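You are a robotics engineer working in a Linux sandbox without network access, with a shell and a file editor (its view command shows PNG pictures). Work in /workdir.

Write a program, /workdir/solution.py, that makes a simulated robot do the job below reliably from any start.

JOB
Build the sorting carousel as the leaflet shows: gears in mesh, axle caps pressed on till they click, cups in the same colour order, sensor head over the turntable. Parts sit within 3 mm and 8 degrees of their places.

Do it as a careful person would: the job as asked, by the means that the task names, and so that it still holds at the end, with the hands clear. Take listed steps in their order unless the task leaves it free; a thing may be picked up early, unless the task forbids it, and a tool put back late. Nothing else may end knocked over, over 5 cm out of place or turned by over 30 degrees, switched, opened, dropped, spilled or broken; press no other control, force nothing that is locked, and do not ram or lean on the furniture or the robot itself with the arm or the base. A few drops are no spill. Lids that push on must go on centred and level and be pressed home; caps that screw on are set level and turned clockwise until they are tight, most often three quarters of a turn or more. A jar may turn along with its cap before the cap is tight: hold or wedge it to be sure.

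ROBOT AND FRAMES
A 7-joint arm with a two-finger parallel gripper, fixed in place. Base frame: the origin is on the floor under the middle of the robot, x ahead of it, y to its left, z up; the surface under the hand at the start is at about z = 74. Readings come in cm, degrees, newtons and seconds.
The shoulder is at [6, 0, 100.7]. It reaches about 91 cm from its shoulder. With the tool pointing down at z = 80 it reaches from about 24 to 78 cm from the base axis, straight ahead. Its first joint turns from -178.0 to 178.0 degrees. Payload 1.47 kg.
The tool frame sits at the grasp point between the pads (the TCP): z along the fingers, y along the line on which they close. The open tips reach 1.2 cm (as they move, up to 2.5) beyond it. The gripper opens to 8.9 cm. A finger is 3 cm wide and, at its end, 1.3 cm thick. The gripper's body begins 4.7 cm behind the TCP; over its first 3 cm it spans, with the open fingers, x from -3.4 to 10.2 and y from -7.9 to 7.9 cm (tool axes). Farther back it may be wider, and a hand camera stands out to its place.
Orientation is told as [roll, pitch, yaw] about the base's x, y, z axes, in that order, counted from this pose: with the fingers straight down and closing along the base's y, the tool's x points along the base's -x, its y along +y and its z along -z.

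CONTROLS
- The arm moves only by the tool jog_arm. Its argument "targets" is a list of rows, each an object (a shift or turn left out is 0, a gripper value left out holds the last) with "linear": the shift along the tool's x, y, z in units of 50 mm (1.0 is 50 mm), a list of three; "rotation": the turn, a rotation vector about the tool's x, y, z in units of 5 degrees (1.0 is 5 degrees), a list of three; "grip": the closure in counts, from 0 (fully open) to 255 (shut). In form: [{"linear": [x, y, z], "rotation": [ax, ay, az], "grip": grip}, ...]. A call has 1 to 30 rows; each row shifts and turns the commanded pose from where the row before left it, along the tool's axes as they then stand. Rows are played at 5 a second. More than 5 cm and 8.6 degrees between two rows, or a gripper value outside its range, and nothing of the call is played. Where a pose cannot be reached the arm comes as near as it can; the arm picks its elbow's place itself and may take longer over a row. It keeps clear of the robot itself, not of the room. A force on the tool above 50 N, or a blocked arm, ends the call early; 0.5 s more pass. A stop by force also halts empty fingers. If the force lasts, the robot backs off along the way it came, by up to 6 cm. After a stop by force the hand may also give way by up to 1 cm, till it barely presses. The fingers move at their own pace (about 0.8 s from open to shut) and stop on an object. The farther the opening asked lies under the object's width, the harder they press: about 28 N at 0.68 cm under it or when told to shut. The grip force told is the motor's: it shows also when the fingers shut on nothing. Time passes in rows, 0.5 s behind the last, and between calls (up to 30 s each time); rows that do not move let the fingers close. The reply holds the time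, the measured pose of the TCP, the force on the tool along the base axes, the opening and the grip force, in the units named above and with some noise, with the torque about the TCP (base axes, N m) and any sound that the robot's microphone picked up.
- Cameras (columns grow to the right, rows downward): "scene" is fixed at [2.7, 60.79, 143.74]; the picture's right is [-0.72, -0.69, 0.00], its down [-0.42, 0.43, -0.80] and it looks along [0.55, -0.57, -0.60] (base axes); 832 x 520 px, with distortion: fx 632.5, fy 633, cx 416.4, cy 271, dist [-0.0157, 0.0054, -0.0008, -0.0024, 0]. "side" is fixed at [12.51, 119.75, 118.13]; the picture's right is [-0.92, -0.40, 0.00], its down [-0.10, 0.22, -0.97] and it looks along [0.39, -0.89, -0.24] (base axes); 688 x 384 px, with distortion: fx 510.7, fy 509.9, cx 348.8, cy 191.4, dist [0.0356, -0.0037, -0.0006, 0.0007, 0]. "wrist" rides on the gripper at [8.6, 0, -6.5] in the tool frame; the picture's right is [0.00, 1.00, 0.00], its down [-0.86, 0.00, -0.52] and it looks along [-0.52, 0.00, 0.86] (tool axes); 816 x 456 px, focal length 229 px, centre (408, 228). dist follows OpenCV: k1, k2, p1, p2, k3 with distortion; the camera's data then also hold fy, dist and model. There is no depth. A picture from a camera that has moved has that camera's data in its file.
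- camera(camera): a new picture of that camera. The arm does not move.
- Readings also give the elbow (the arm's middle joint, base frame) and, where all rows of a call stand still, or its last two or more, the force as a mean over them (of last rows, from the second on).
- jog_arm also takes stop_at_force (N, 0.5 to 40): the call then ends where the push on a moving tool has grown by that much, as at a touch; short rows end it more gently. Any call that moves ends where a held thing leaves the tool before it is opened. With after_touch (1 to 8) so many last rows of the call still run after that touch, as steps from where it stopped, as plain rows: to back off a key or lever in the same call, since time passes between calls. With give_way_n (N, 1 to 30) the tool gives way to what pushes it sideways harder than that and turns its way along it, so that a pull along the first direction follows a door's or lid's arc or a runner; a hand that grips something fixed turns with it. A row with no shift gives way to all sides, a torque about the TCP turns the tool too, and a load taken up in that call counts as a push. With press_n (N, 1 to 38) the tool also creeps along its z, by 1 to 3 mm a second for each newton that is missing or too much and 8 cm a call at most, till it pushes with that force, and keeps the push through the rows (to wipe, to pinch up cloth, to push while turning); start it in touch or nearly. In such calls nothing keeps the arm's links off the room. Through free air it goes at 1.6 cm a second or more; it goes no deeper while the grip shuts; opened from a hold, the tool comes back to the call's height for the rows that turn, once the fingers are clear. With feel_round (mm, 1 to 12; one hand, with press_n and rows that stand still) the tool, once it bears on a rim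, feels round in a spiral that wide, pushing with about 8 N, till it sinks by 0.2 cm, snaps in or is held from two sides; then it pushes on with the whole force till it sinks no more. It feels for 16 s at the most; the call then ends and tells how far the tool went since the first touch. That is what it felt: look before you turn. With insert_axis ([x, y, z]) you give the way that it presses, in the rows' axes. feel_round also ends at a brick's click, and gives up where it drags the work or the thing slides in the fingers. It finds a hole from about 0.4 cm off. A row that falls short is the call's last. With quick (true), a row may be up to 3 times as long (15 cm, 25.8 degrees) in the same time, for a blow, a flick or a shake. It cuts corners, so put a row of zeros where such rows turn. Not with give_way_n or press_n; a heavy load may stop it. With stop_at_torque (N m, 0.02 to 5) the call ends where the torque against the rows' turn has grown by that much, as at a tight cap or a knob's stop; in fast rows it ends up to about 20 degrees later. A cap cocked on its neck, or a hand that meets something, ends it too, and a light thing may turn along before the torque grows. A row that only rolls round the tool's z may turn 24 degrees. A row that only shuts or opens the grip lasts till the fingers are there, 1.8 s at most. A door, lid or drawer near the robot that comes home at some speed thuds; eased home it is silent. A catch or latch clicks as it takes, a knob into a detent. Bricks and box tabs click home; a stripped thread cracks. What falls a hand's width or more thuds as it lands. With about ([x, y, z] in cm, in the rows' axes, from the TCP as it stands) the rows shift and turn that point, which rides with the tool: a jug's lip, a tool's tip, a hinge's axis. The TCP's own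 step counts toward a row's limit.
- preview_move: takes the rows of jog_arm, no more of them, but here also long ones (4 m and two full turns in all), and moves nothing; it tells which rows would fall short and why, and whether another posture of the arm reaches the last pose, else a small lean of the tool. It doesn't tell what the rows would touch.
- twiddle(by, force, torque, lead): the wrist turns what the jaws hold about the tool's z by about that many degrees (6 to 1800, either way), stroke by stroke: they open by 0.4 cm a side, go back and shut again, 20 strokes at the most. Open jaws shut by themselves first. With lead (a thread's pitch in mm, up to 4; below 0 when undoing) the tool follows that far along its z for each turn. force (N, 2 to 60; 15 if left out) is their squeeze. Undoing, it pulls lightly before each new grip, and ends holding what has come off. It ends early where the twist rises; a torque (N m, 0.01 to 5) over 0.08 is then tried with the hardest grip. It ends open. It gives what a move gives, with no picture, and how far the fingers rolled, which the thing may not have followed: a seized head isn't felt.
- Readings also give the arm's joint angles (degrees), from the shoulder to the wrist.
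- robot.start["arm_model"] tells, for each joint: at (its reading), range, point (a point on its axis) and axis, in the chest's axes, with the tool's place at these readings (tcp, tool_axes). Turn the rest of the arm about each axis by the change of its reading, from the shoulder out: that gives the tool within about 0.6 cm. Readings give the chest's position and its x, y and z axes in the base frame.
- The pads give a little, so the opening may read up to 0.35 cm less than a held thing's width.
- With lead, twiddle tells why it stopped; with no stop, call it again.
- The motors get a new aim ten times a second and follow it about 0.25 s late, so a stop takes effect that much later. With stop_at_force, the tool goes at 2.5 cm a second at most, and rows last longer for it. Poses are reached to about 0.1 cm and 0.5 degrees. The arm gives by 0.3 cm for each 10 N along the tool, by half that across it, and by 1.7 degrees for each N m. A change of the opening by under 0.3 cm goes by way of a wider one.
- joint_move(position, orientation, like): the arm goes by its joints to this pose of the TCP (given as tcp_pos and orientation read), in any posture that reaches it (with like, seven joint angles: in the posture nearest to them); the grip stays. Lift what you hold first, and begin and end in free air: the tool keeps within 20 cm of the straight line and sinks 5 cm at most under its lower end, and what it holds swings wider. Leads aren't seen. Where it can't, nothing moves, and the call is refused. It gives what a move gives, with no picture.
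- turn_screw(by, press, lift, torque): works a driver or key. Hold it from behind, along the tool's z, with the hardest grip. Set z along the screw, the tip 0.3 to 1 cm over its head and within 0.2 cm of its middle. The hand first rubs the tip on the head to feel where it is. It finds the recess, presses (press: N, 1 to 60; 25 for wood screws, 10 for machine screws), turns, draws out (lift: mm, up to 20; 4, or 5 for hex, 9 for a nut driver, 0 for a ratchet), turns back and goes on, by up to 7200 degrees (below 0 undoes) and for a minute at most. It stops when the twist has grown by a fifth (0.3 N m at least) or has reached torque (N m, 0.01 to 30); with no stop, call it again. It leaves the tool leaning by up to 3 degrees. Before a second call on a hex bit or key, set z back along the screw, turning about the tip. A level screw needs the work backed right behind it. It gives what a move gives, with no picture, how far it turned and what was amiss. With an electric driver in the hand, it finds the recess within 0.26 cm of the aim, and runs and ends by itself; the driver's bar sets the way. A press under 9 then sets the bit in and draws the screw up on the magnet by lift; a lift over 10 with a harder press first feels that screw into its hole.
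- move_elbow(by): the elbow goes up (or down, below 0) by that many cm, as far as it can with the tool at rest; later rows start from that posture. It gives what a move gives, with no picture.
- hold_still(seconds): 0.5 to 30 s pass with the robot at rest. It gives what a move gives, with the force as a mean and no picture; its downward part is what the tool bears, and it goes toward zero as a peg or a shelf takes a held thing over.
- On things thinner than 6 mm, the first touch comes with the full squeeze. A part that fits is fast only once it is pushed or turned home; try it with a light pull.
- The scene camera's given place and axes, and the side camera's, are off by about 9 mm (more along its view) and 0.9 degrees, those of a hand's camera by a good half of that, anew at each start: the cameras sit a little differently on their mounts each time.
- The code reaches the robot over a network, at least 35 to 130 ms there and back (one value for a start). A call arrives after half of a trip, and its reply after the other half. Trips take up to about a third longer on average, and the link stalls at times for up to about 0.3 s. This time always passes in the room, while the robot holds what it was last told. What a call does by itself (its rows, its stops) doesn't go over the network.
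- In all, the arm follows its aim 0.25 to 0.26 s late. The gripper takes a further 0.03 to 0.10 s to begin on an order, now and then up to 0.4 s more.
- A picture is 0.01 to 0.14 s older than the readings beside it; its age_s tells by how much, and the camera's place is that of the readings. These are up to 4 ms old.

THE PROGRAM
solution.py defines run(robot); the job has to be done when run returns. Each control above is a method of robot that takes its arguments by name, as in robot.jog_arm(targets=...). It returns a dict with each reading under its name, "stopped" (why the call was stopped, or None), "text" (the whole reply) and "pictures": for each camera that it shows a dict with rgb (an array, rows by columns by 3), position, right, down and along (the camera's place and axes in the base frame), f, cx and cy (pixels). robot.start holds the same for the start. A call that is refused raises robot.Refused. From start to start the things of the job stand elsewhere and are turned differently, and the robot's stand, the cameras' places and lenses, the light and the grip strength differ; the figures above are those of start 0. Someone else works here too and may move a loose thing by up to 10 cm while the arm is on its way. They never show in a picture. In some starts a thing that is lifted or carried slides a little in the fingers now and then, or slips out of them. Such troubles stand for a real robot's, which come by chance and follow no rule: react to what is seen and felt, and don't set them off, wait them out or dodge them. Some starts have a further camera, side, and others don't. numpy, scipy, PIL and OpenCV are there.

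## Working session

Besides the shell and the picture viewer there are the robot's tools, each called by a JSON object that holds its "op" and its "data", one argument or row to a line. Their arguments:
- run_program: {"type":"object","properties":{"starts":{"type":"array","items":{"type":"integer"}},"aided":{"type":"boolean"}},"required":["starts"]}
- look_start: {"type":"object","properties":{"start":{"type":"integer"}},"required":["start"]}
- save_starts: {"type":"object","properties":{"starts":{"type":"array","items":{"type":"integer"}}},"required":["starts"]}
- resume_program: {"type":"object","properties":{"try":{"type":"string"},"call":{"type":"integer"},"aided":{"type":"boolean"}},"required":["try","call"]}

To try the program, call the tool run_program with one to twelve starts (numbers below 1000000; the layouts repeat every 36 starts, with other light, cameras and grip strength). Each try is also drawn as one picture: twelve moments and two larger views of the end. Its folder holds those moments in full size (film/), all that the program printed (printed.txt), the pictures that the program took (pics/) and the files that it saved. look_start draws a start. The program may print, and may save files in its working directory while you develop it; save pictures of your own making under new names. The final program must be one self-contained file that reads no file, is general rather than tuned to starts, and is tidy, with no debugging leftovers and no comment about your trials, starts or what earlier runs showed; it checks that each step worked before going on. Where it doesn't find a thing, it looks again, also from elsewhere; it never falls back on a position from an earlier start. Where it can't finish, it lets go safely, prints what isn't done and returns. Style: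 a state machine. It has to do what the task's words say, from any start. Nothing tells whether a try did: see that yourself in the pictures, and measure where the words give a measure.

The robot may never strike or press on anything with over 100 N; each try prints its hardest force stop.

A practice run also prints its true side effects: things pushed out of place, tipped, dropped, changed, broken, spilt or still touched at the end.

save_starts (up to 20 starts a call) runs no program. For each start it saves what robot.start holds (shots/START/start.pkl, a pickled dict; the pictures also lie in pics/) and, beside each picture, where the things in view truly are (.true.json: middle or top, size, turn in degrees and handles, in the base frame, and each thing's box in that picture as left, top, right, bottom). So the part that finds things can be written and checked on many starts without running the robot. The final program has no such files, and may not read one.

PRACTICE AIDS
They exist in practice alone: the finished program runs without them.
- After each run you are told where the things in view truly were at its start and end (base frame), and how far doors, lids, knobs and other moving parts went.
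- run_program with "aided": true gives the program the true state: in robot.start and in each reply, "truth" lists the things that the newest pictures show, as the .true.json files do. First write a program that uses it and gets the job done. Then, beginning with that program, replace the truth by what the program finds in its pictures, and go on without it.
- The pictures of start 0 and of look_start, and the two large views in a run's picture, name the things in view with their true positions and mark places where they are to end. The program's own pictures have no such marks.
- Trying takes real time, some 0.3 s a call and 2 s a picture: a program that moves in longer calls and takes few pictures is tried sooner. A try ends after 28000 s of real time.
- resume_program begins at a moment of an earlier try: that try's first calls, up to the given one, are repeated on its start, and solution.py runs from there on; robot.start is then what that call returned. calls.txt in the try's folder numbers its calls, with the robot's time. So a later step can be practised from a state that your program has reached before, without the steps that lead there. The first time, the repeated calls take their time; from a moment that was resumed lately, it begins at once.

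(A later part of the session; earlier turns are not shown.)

View /workdir/runs/003_start0/film.png

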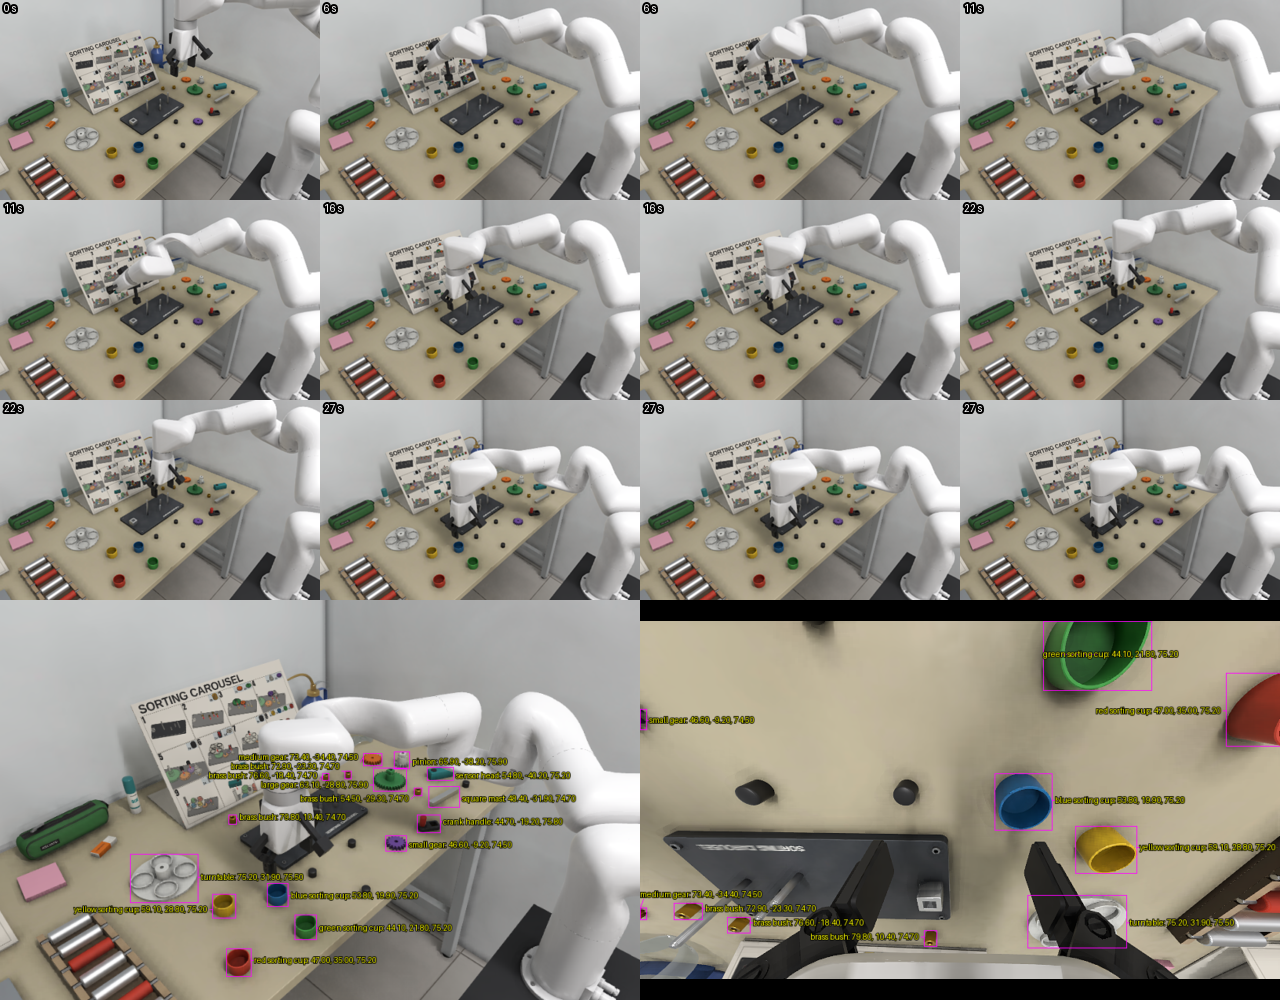

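```bash
cd /workdir/runs/003_start0; ls -R . | head -80; head -c 3000 printed.txt; cat calls.txt | head -20
```

```text
.:
c0.pkl
c0.png
calls.txt
film
film.png
g0.pkl
g0.png
g1.pkl
g1.png
g2.pkl
g2.png
g3.pkl
g3.png
l0.pkl
l0.png
l1.pkl
l1.png
l2.pkl
l2.png
l3.pkl
l3.png
l4.pkl
l4.png
p0.pkl
p0.png
p1.pkl
p1.png
pics
printed.txt
solution.py
t0.pkl
t0.png
v0.pkl
v0.png

./film:
00_0s.png
01_6s.png
02_6s.png
03_11s.png
04_11s.png
05_16s.png
06_16s.png
07_22s.png
08_22s.png
09_27s.png
10_27s.png
11_27s.png

./pics:
000_scene.json
000_scene.png
000_side.json
000_side.png
000_wrist.json
000_wrist.png
002_wrist.json
002_wrist.png
004_wrist.json
004_wrist.png
007_wrist.json
007_wrist.png
009_wrist.json
009_wrist.png
011_wrist.json
011_wrist.png
014_wrist.json
014_wrist.png
017_wrist.json
017_wrist.png
020_wrist.json
020_wrist.png
022_wrist.json
022_wrist.png
024_wrist.json
024_wrist.png
026_wrist.json
026_wrist.png
028_wrist.json
/workdir/runs/003_start0 True ['Refused', 'start']
jog 3 {} t 1.2 [60.06, 0.04, 99.85] [0.0, 0.2, 0.0] [-0.1, -0.3, 1.5] 8.85 None [] 1.21
time_s: 1.2
tcp_pos: [60.06, 0.04, 99.85]
orientation: [0.0, 0.2, 0.0]
contact_force: [-0.1, -0.3, 1.5]
wrist_torque: [-0.04, -0.01, 0.02]
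opening: 8.85
finger_force: 0.1
joint angles: [120.0, -36.8, -99.8, 93.6, -36.6, 81.5, -155.7]
elbow: [19.35, -13.3, 123.71]
joints allow a turn about the tool's z of: [350.0, -30.0]
chest position: [0.0, -0.01, 100.71]
chest axes: [[1.0, 0.0001, -0.0001], [-0.0001, 1.0, 0.0], [0.0001, 0.0, 1.0]]
{'stopped': None, 'time_s': 1.2, 'tcp_pos': [60.06, 0.04, 99.85], 'orientation': [0.0, 0.2, 0.0], 'contact_force': [-0.1, -0.3, 1.5], 'wrist_torque': [-0.04, -0.01, 0.02], 'opening': 8.85, 'finger_force': 0.1, 'joint angles': [120.0, -36.8, -99.8, 93.6, -36.6, 81.5, -155.7], 'elbow': [19.35, -13.3, 123.71], "joints allow a turn about the tool's z of": [350.0, -30.0], 'chest position': [0.0, -0.01, 100.71], 'chest axes': [[1.0, 0.0001, -0.0001], [-0.0001, 1.0, 0.0], [0.0001, 0.0, 1.0]], 'truth': [{'name': 'large gear', 'centre': [63.1, -28.8, 75.9], 'size': [8.5, 8.5, 3.8], 'yaw': -1.0, 'tilt': 0, 'foot_top_z': [74.0, 77.8]}, {'name': 'medium gear', 'centre': [73.4, -34.4, 74.5], 'size': [5.5, 5.5, 1.0], 'yaw': -95.0, 'tilt': 0, 'foot_top_z': [74.0, 75.0]}, {'name': 'small gear', 'centre': [46.6, -9.2, 74.5], 'size': [4.5, 4.5, 1.0], 'yaw': -72.0, 'tilt': 0, 'foot_top_z': [74.0, 75.0]}, {'name': 'pinion', 'centre': [65.9, -38.2, 75.9], 'size': [4.0, 3.9, 3.8], 'yaw': -69.0, 'tilt': 0, 'foot_top_z': [74.0, 77.8]}, {'name': 'brass bush', 'centre': [54.5, -29.3, 74.7], 'size': [1.8, 1.7, 1.4], 'yaw': 117.0, 'tilt': 0, 'foot_top_z': [74.0, 75.4]}, {'name': 'brass bush', 'centre': [79.8, 10.4, 74.7], 'size': [1.8, 1.7, 1.4], 'yaw': 117.0, 'tilt': 0, 'foot_top_z': [74.0, 75.4]}, {'name': 'brass bush', 'centre': [72.9, -23.3, 74.7], 'size': [1.8, 1.7, 1.4], 'yaw': 71.0, 'tilt': 0, 'foot_top_z': [74.0, 75.4]}, {'name': 'brass bush', 'centre': [76.6, -18.4, 74.7], 'size': [1.8, 1.7, 1.4],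 'yaw': -8.0, 'tilt': 0, 'foot_top_z': [74.0, 75.4]}, {'name': 'turntable', 'centre': [75.2, 31.9, 75.5], 'size': [13.4, 13.4, 3.0], 'yaw': -71.0, 'tilt': 0, 'foot_top_z': [74.0, 77.0]}, {'name': 'red sorting cup', 'centre': [47.0, 35.0, 75.2], 'size': [4.0, 4.0, 2.4], 'yaw': 2.0, 'tilt': 0, 'foot_top_z': [74.0, 76.4]}, {'name': 'green sorting cup', 'centre': [44.1, 21.8, 75.2], 'size': [4.0, 4.0, 2.4], 'yaw': 76.0, 'tilt': 0, 'foot_top_z': [74.0, 76.4]}, {'name': 'blue sorting cup', 'centre': [53.8, 19.9, 75.2], 'size': [4.0, 4.0, 2.4], 'yaw': -96.0, 'tilt': 0, 'foot_top_z': [74.0, 76.4]}, {'name': 'yellow sorting cup', 'centre': [59.1, 28.8, 75.2], 'size': [4.0, 4.0, 2.4], 'yaw': 43.0, 'tilt': 0, 'foot_top_z': [74.0, 76.4]}, {'name': 'crank handle', 'centre': [44.7, -19.2, 75.8], 'size': [5.0, 2.6, 3.6], 'yaw': 55.0, 'tilt': 0, 'foot_top_z': [74.0, 77.6]}, {'name': 'square mast', 'centre': [48.4, -31.9, 741 1.2 s jog_arm
2 1.3 s camera
3 3.5 s jog_arm
4 3.5 s camera
5 5.5 s jog_arm
6 5.5 s camera
7 8.1 s jog_arm
8 8.2 s camera
9 9.4 s jog_arm
10 9.5 s camera
11 10.9 s jog_arm
12 10.9 s camera
13 13.2 s jog_arm
14 15.1 s jog_arm
15 15.1 s camera
16 16.4 s jog_arm
17 16.4 s camera
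18 17.9 s jog_arm
19 17.9 s camera
20 18.9 s jog_arm
```

```bash
cd /workdir/runs/003_start0; python3 - <<'E'
import cv2,numpy as np
for n in ['l0','l1','l2','l3','l4']:
    im=cv2.imread(n+'.png')[::-1,::-1]
    cv2.imwrite(f'/workdir/tmp/{n}.png',cv2.resize(im,None,fx=2.2,fy=2.2,interpolation=cv2.INTER_CUBIC))
E
```

```text
(no output)
```

View /workdir/tmp/l1.png

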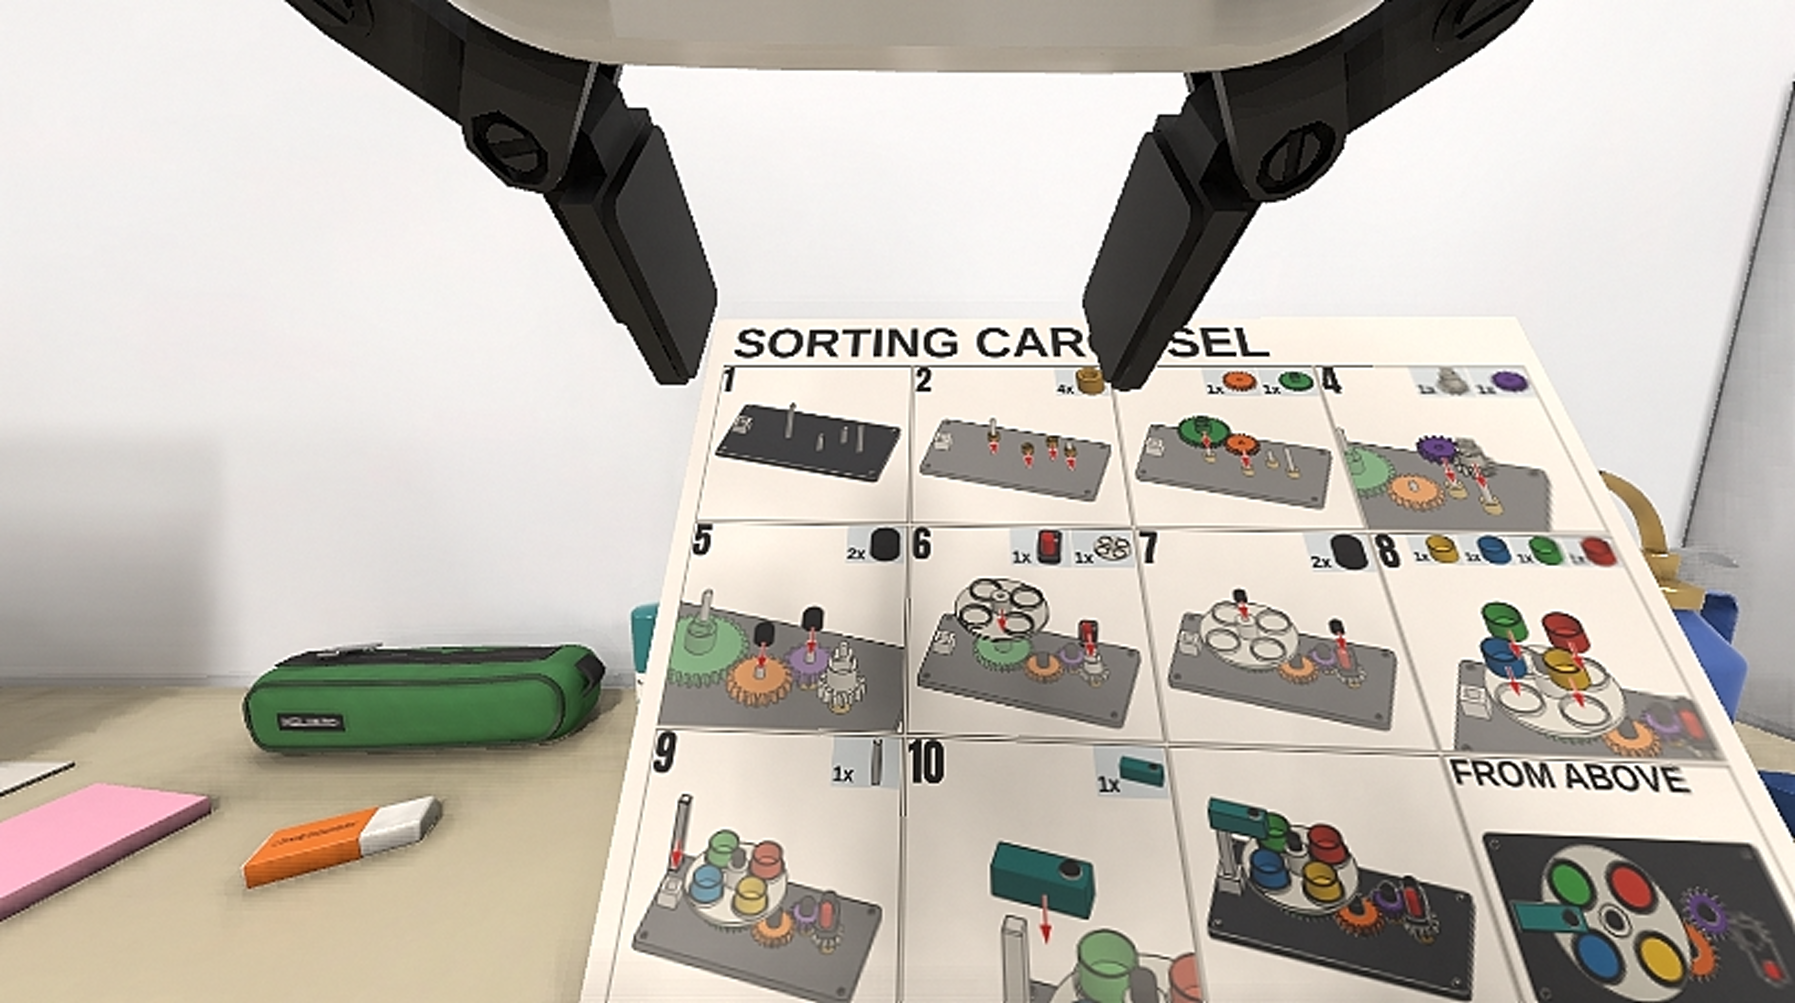

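View /workdir/tmp/l3.png

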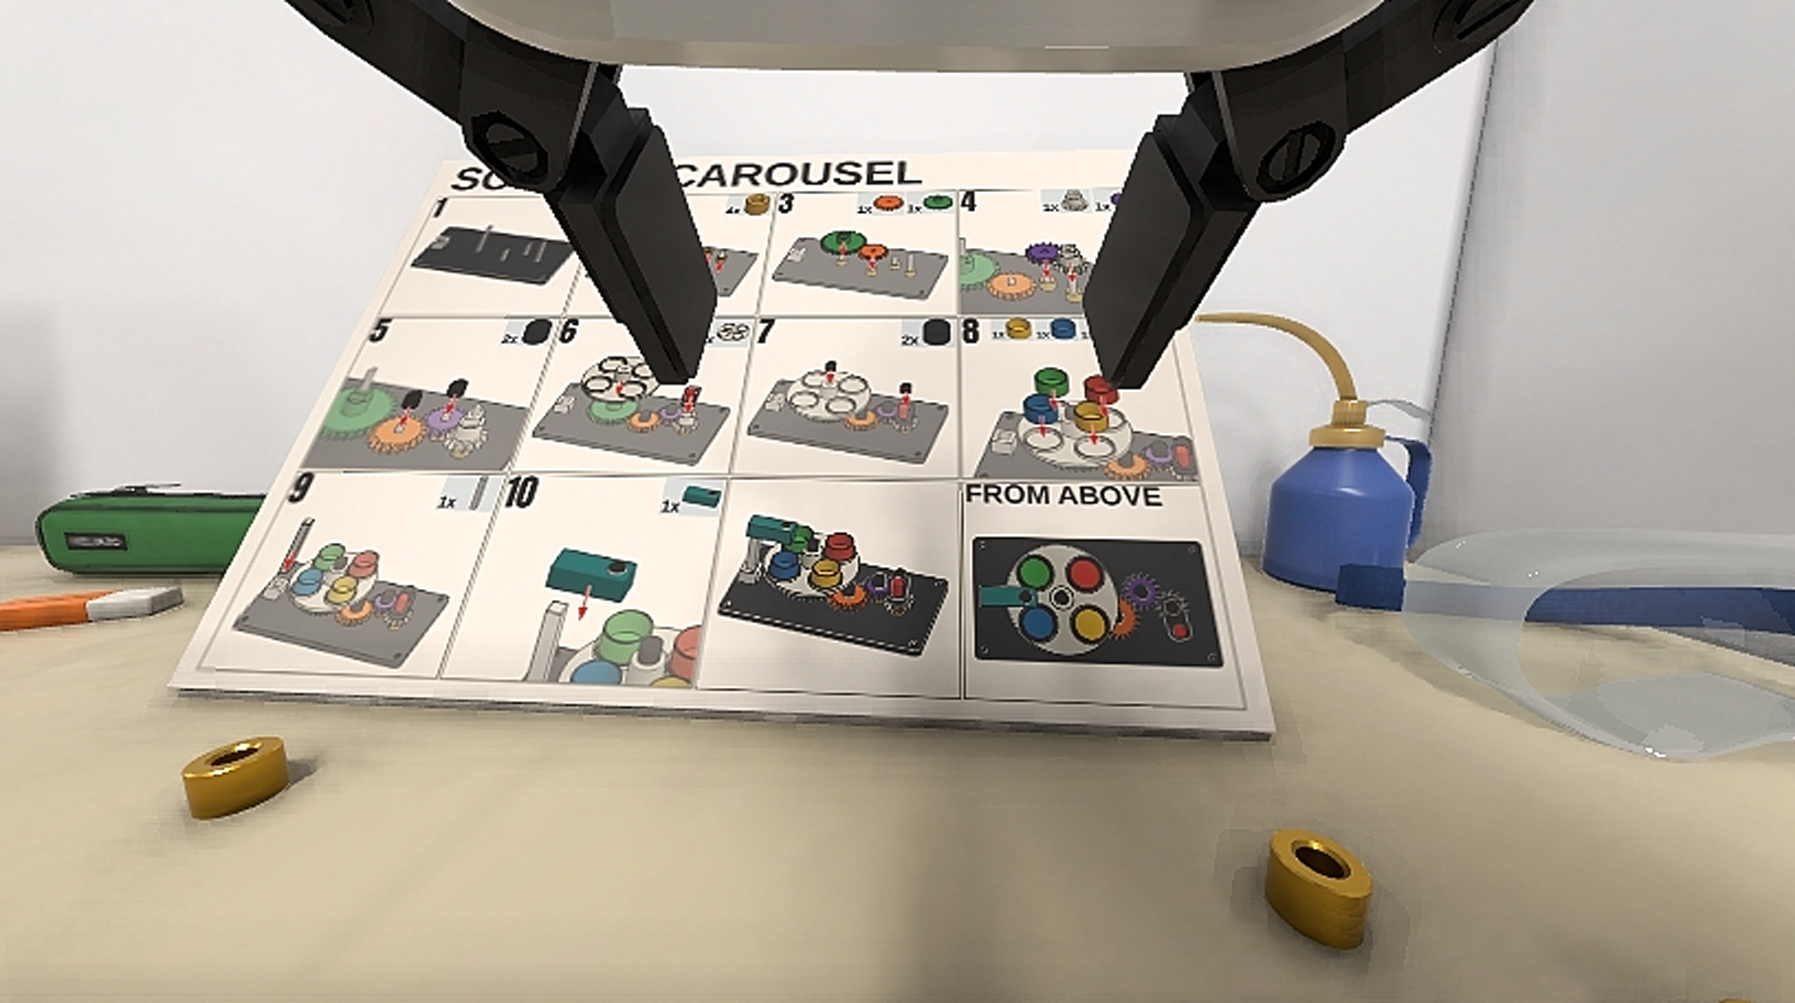

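```bash
cd /workdir/runs/003_start0; python3 - <<'E'
import cv2,numpy as np
ims=[cv2.imread(n+'.png')[::-1,::-1] for n in ['v0','p0','p1','t0','c0','l2']]
cv2.imwrite('/workdir/tmp/a.png',np.vstack([np.hstack(ims[i*2:i*2+2]) for i in range(3)]))
E
```

```text
(no output)
```

View /workdir/tmp/a.png

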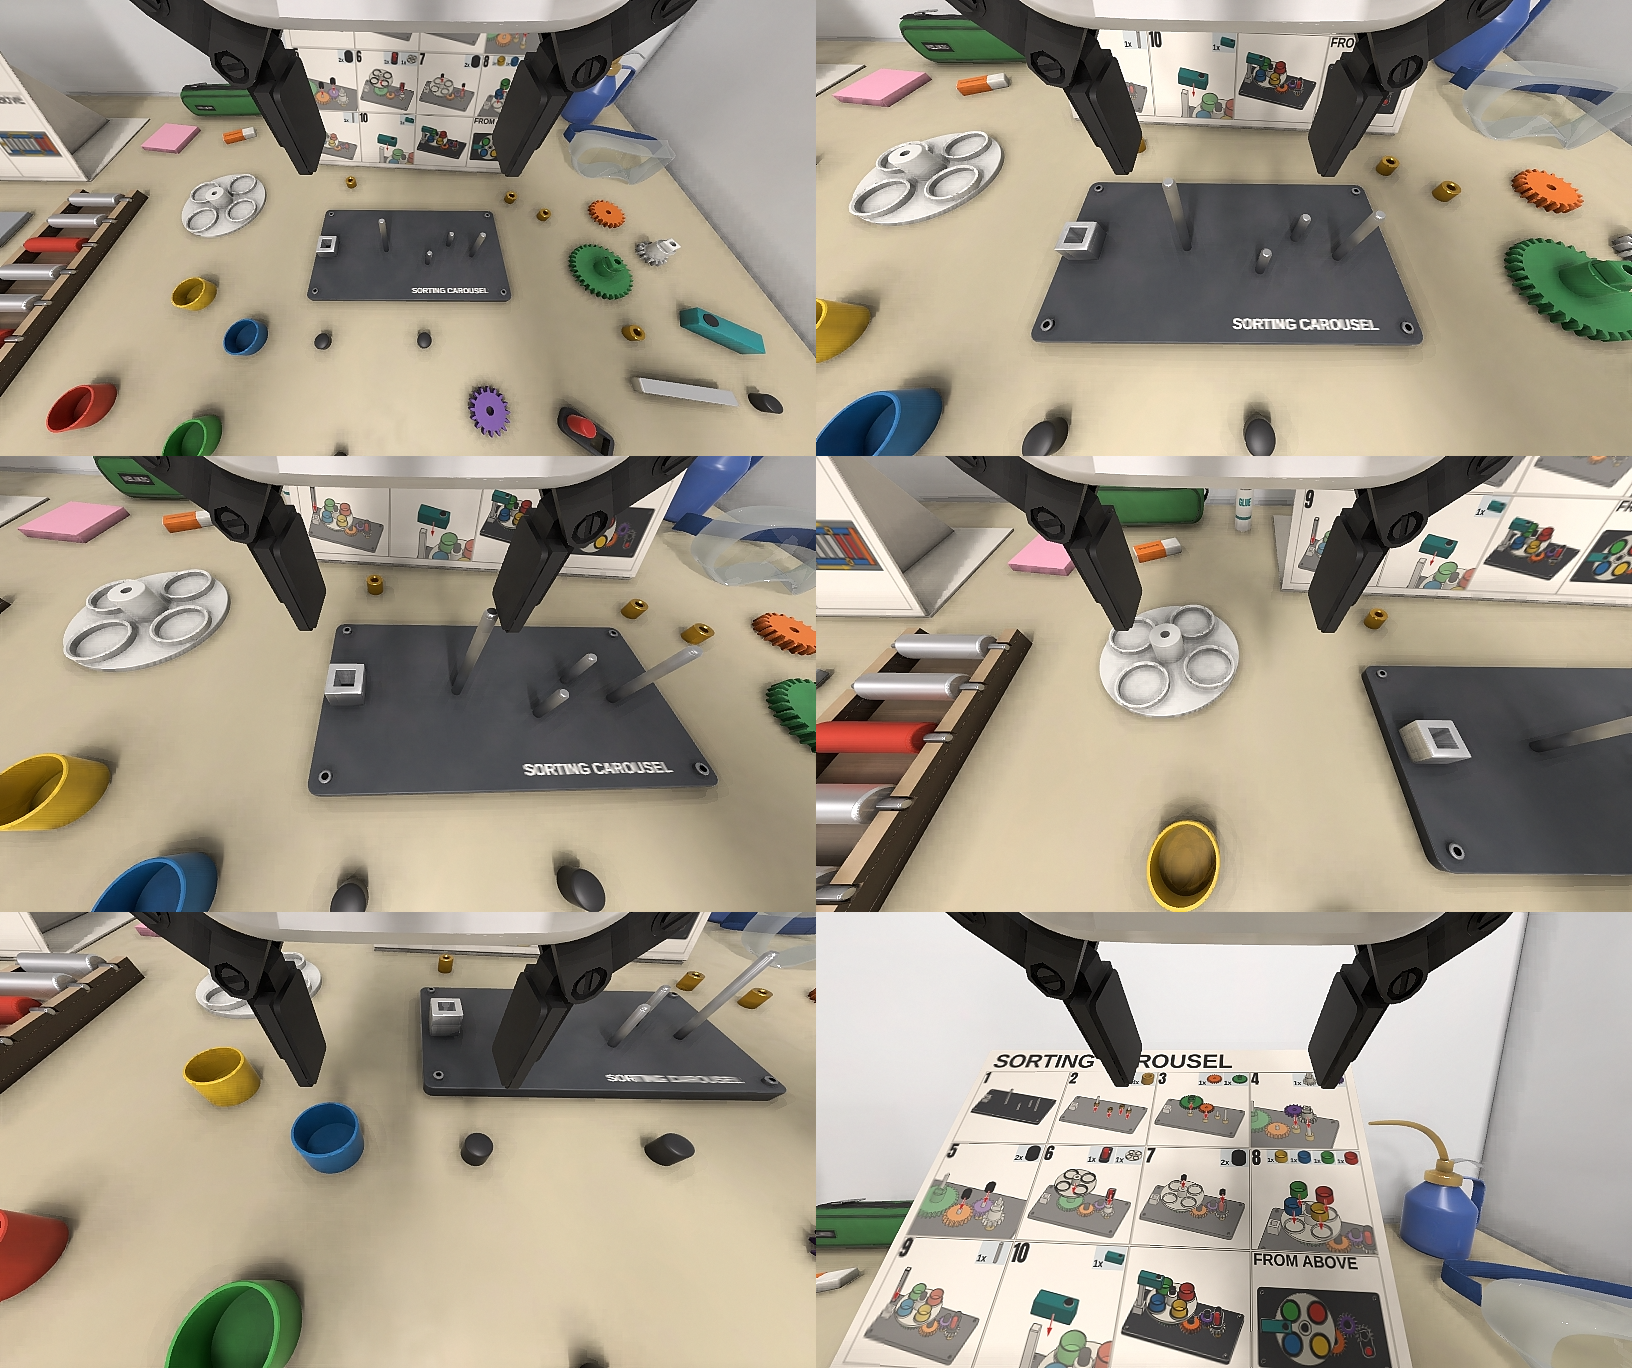

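{"op": "save_starts", "data": {
  "starts": [36,37,38,72,73,108]
}}

```text
shots/36: start.pkl, pics/000_scene.true.json, pics/000_wrist.true.json, pics/000_side.true.json
shots/37: start.pkl, pics/000_scene.true.json, pics/000_wrist.true.json, pics/000_side.true.json
shots/38: start.pkl, pics/000_scene.true.json, pics/000_wrist.true.json, pics/000_side.true.json
shots/72: start.pkl, pics/000_scene.true.json, pics/000_wrist.true.json, pics/000_side.true.json
shots/73: start.pkl, pics/000_scene.true.json, pics/000_wrist.true.json, pics/000_side.true.json
shots/108: start.pkl, pics/000_scene.true.json, pics/000_wrist.true.json, pics/000_side.true.json
```

```bash
cd /workdir; cat > dev/cam.py <<'E'
import numpy as np
def proj(pic,P):
    P=np.asarray(P,float); d=P-np.asarray(pic['position'])
    x=d@np.asarray(pic['right']);y=d@np.asarray(pic['down']);z=d@np.asarray(pic['along'])
    x=x/z;y=y/z
    if 'dist' in pic:
        k1,k2,p1,p2,k3=pic['dist']; r2=x*x+y*y; c=1+k1*r2+k2*r2**2+k3*r2**3
        x,y=x*c+2*p1*x*y+p2*(r2+2*x*x), y*c+p1*(r2+2*y*y)+2*p2*x*y
    return np.stack([pic['cx']+pic['f']*x,pic['cy']+pic.get('fy',pic['f'])*y],-1)
def ortho(pic,x0,x1,y0,y1,z,res=0.1):
    import cv2
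    xs=np.arange(x1,x0,-res); ys=np.arange(y1,y0,-res)
    X,Y=np.meshgrid(xs,ys,indexing='ij')
    uv=proj(pic,np.stack([X,Y,np.full_like(X,z)],-1)).astype(np.float32)
    return cv2.remap(pic['rgb'],uv[...,0],uv[...,1],cv2.INTER_CUBIC)
E
python3 - <<'E'
import pickle, cv2, numpy as np, sys, json
sys.path.insert(0,'dev'); from cam import *
ims=[]
for i in list(range(12))+[36,37,38,72,73,108]:
    s=pickle.load(open(f'shots/{i}/start.pkl','rb'))
    im=ortho(s['pictures']['scene'],30,110,-65,55,74,0.2)[:,:,::-1].copy()
    cv2.putText(im,str(i),(5,25),0,0.8,(0,0,255),2)
    for x in range(40,110,10): cv2.line(im,(0,(110-x)*5),(8,(110-x)*5),(0,0,255))
    cv2.line(im,(275,390),(275,400),(0,0,255))
    ims.append(im)
cv2.imwrite('tmp/a.png',np.vstack([np.hstack(ims[i*3:i*3+3]) for i in range(4)]))
cv2.imwrite('tmp/b.png',np.vstack([np.hstack(ims[i*3:i*3+3]) for i in range(4,6)]))
E
```

```text
(no output)
```

View /workdir/tmp/a.png

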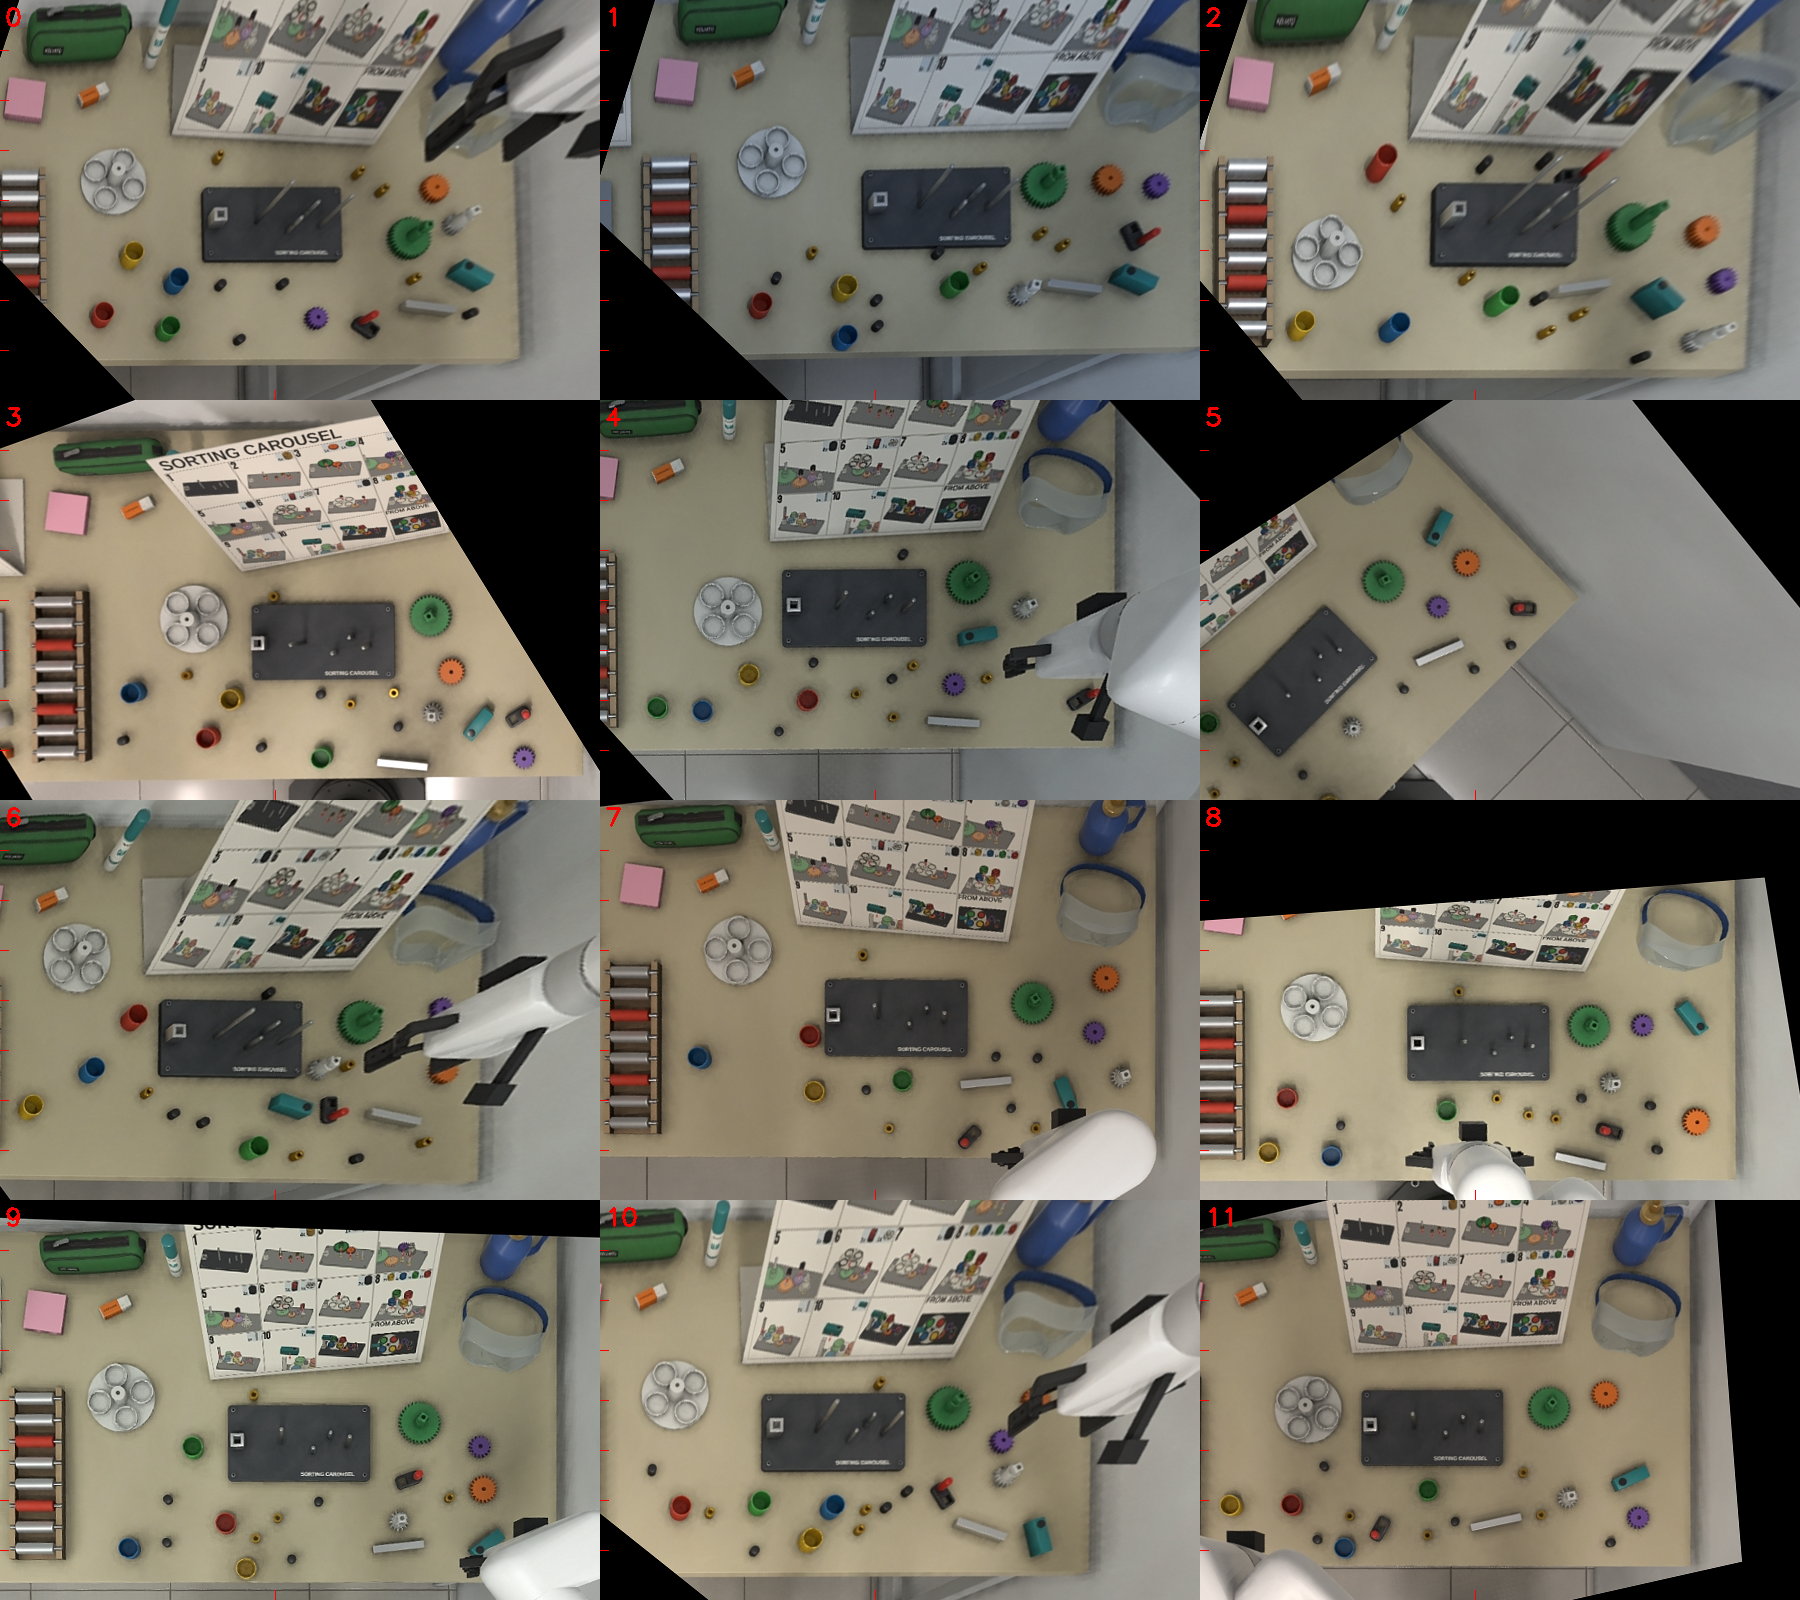

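View /workdir/tmp/b.png

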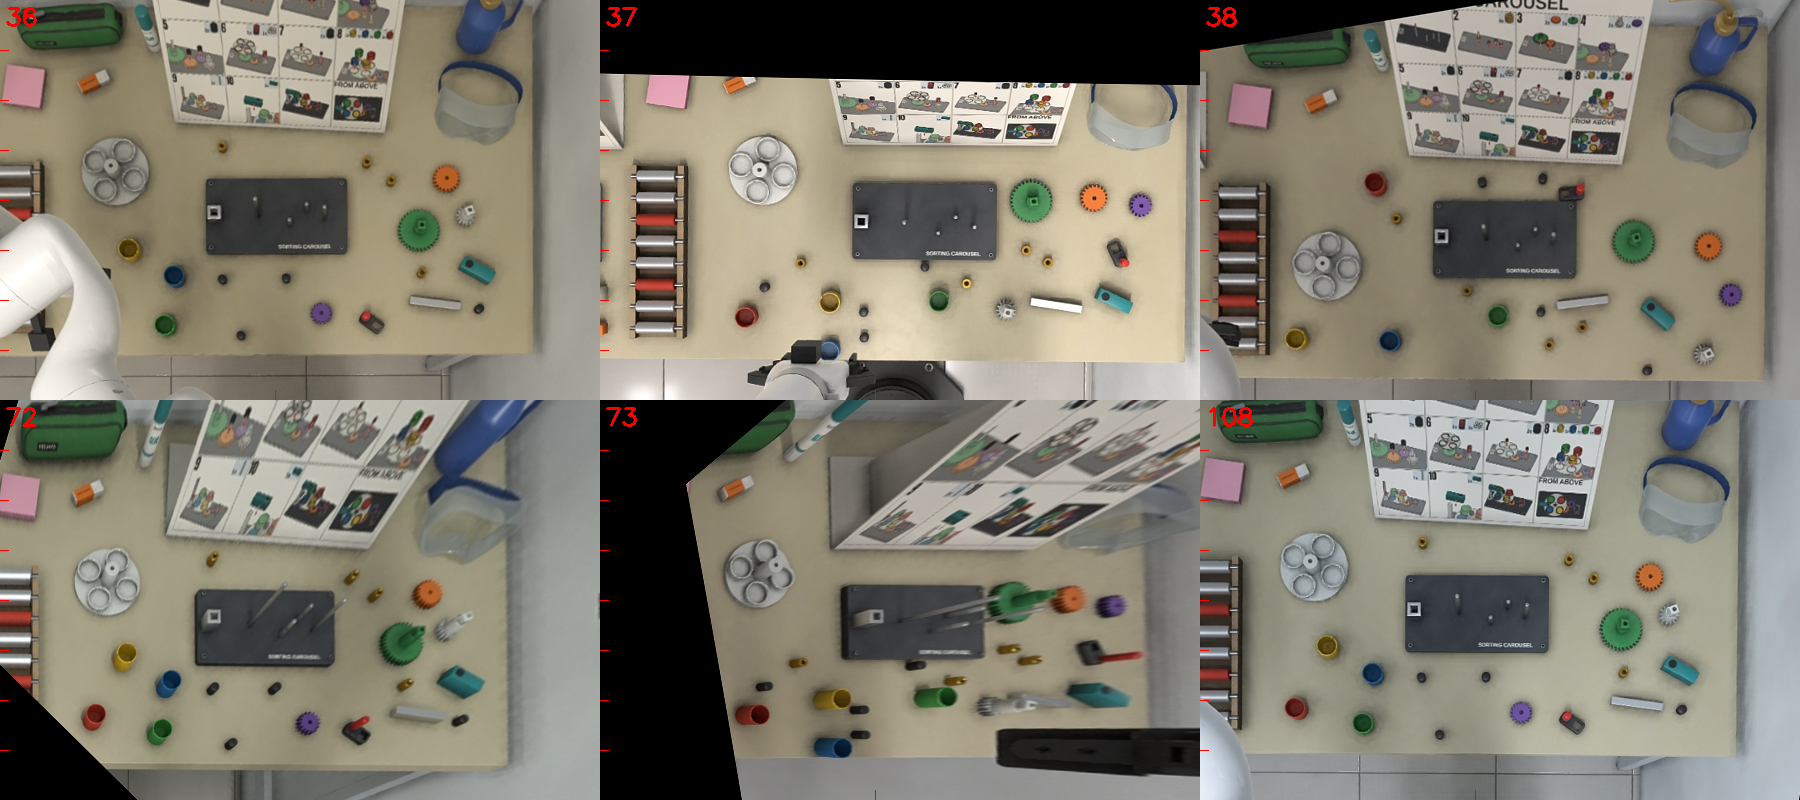

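{"op": "save_starts", "data": {
  "starts": [12,13,14,15,16,17,18,19,20,21,22,23]
}}

```text
shots/12: start.pkl, pics/000_scene.true.json, pics/000_wrist.true.json, pics/000_side.true.json
shots/13: start.pkl, pics/000_scene.true.json, pics/000_wrist.true.json, pics/000_side.true.json
shots/14: start.pkl, pics/000_scene.true.json, pics/000_wrist.true.json, pics/000_side.true.json
shots/15: start.pkl, pics/000_scene.true.json, pics/000_wrist.true.json, pics/000_side.true.json
shots/16: start.pkl, pics/000_scene.true.json, pics/000_wrist.true.json, pics/000_side.true.json
shots/17: start.pkl, pics/000_scene.true.json, pics/000_wrist.true.json, pics/000_side.true.json
shots/18: start.pkl, pics/000_scene.true.json, pics/000_wrist.true.json, pics/000_side.true.json
shots/19: start.pkl, pics/000_scene.true.json, pics/000_wrist.true.json, pics/000_side.true.json
shots/20: start.pkl, pics/000_scene.true.json, pics/000_wrist.true.json, pics/000_side.true.json
shots/21: start.pkl, pics/000_scene.true.json, pics/000_wrist.true.json, pics/000_side.true.json
shots/22: start.pkl, pics/000_scene.true.json, pics/000_wrist.true.json, pics/000_side.true.json
shots/23: start.pkl, pics/000_scene.true.json, pics/000_wrist.true.json, pics/000_side.true.json
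```

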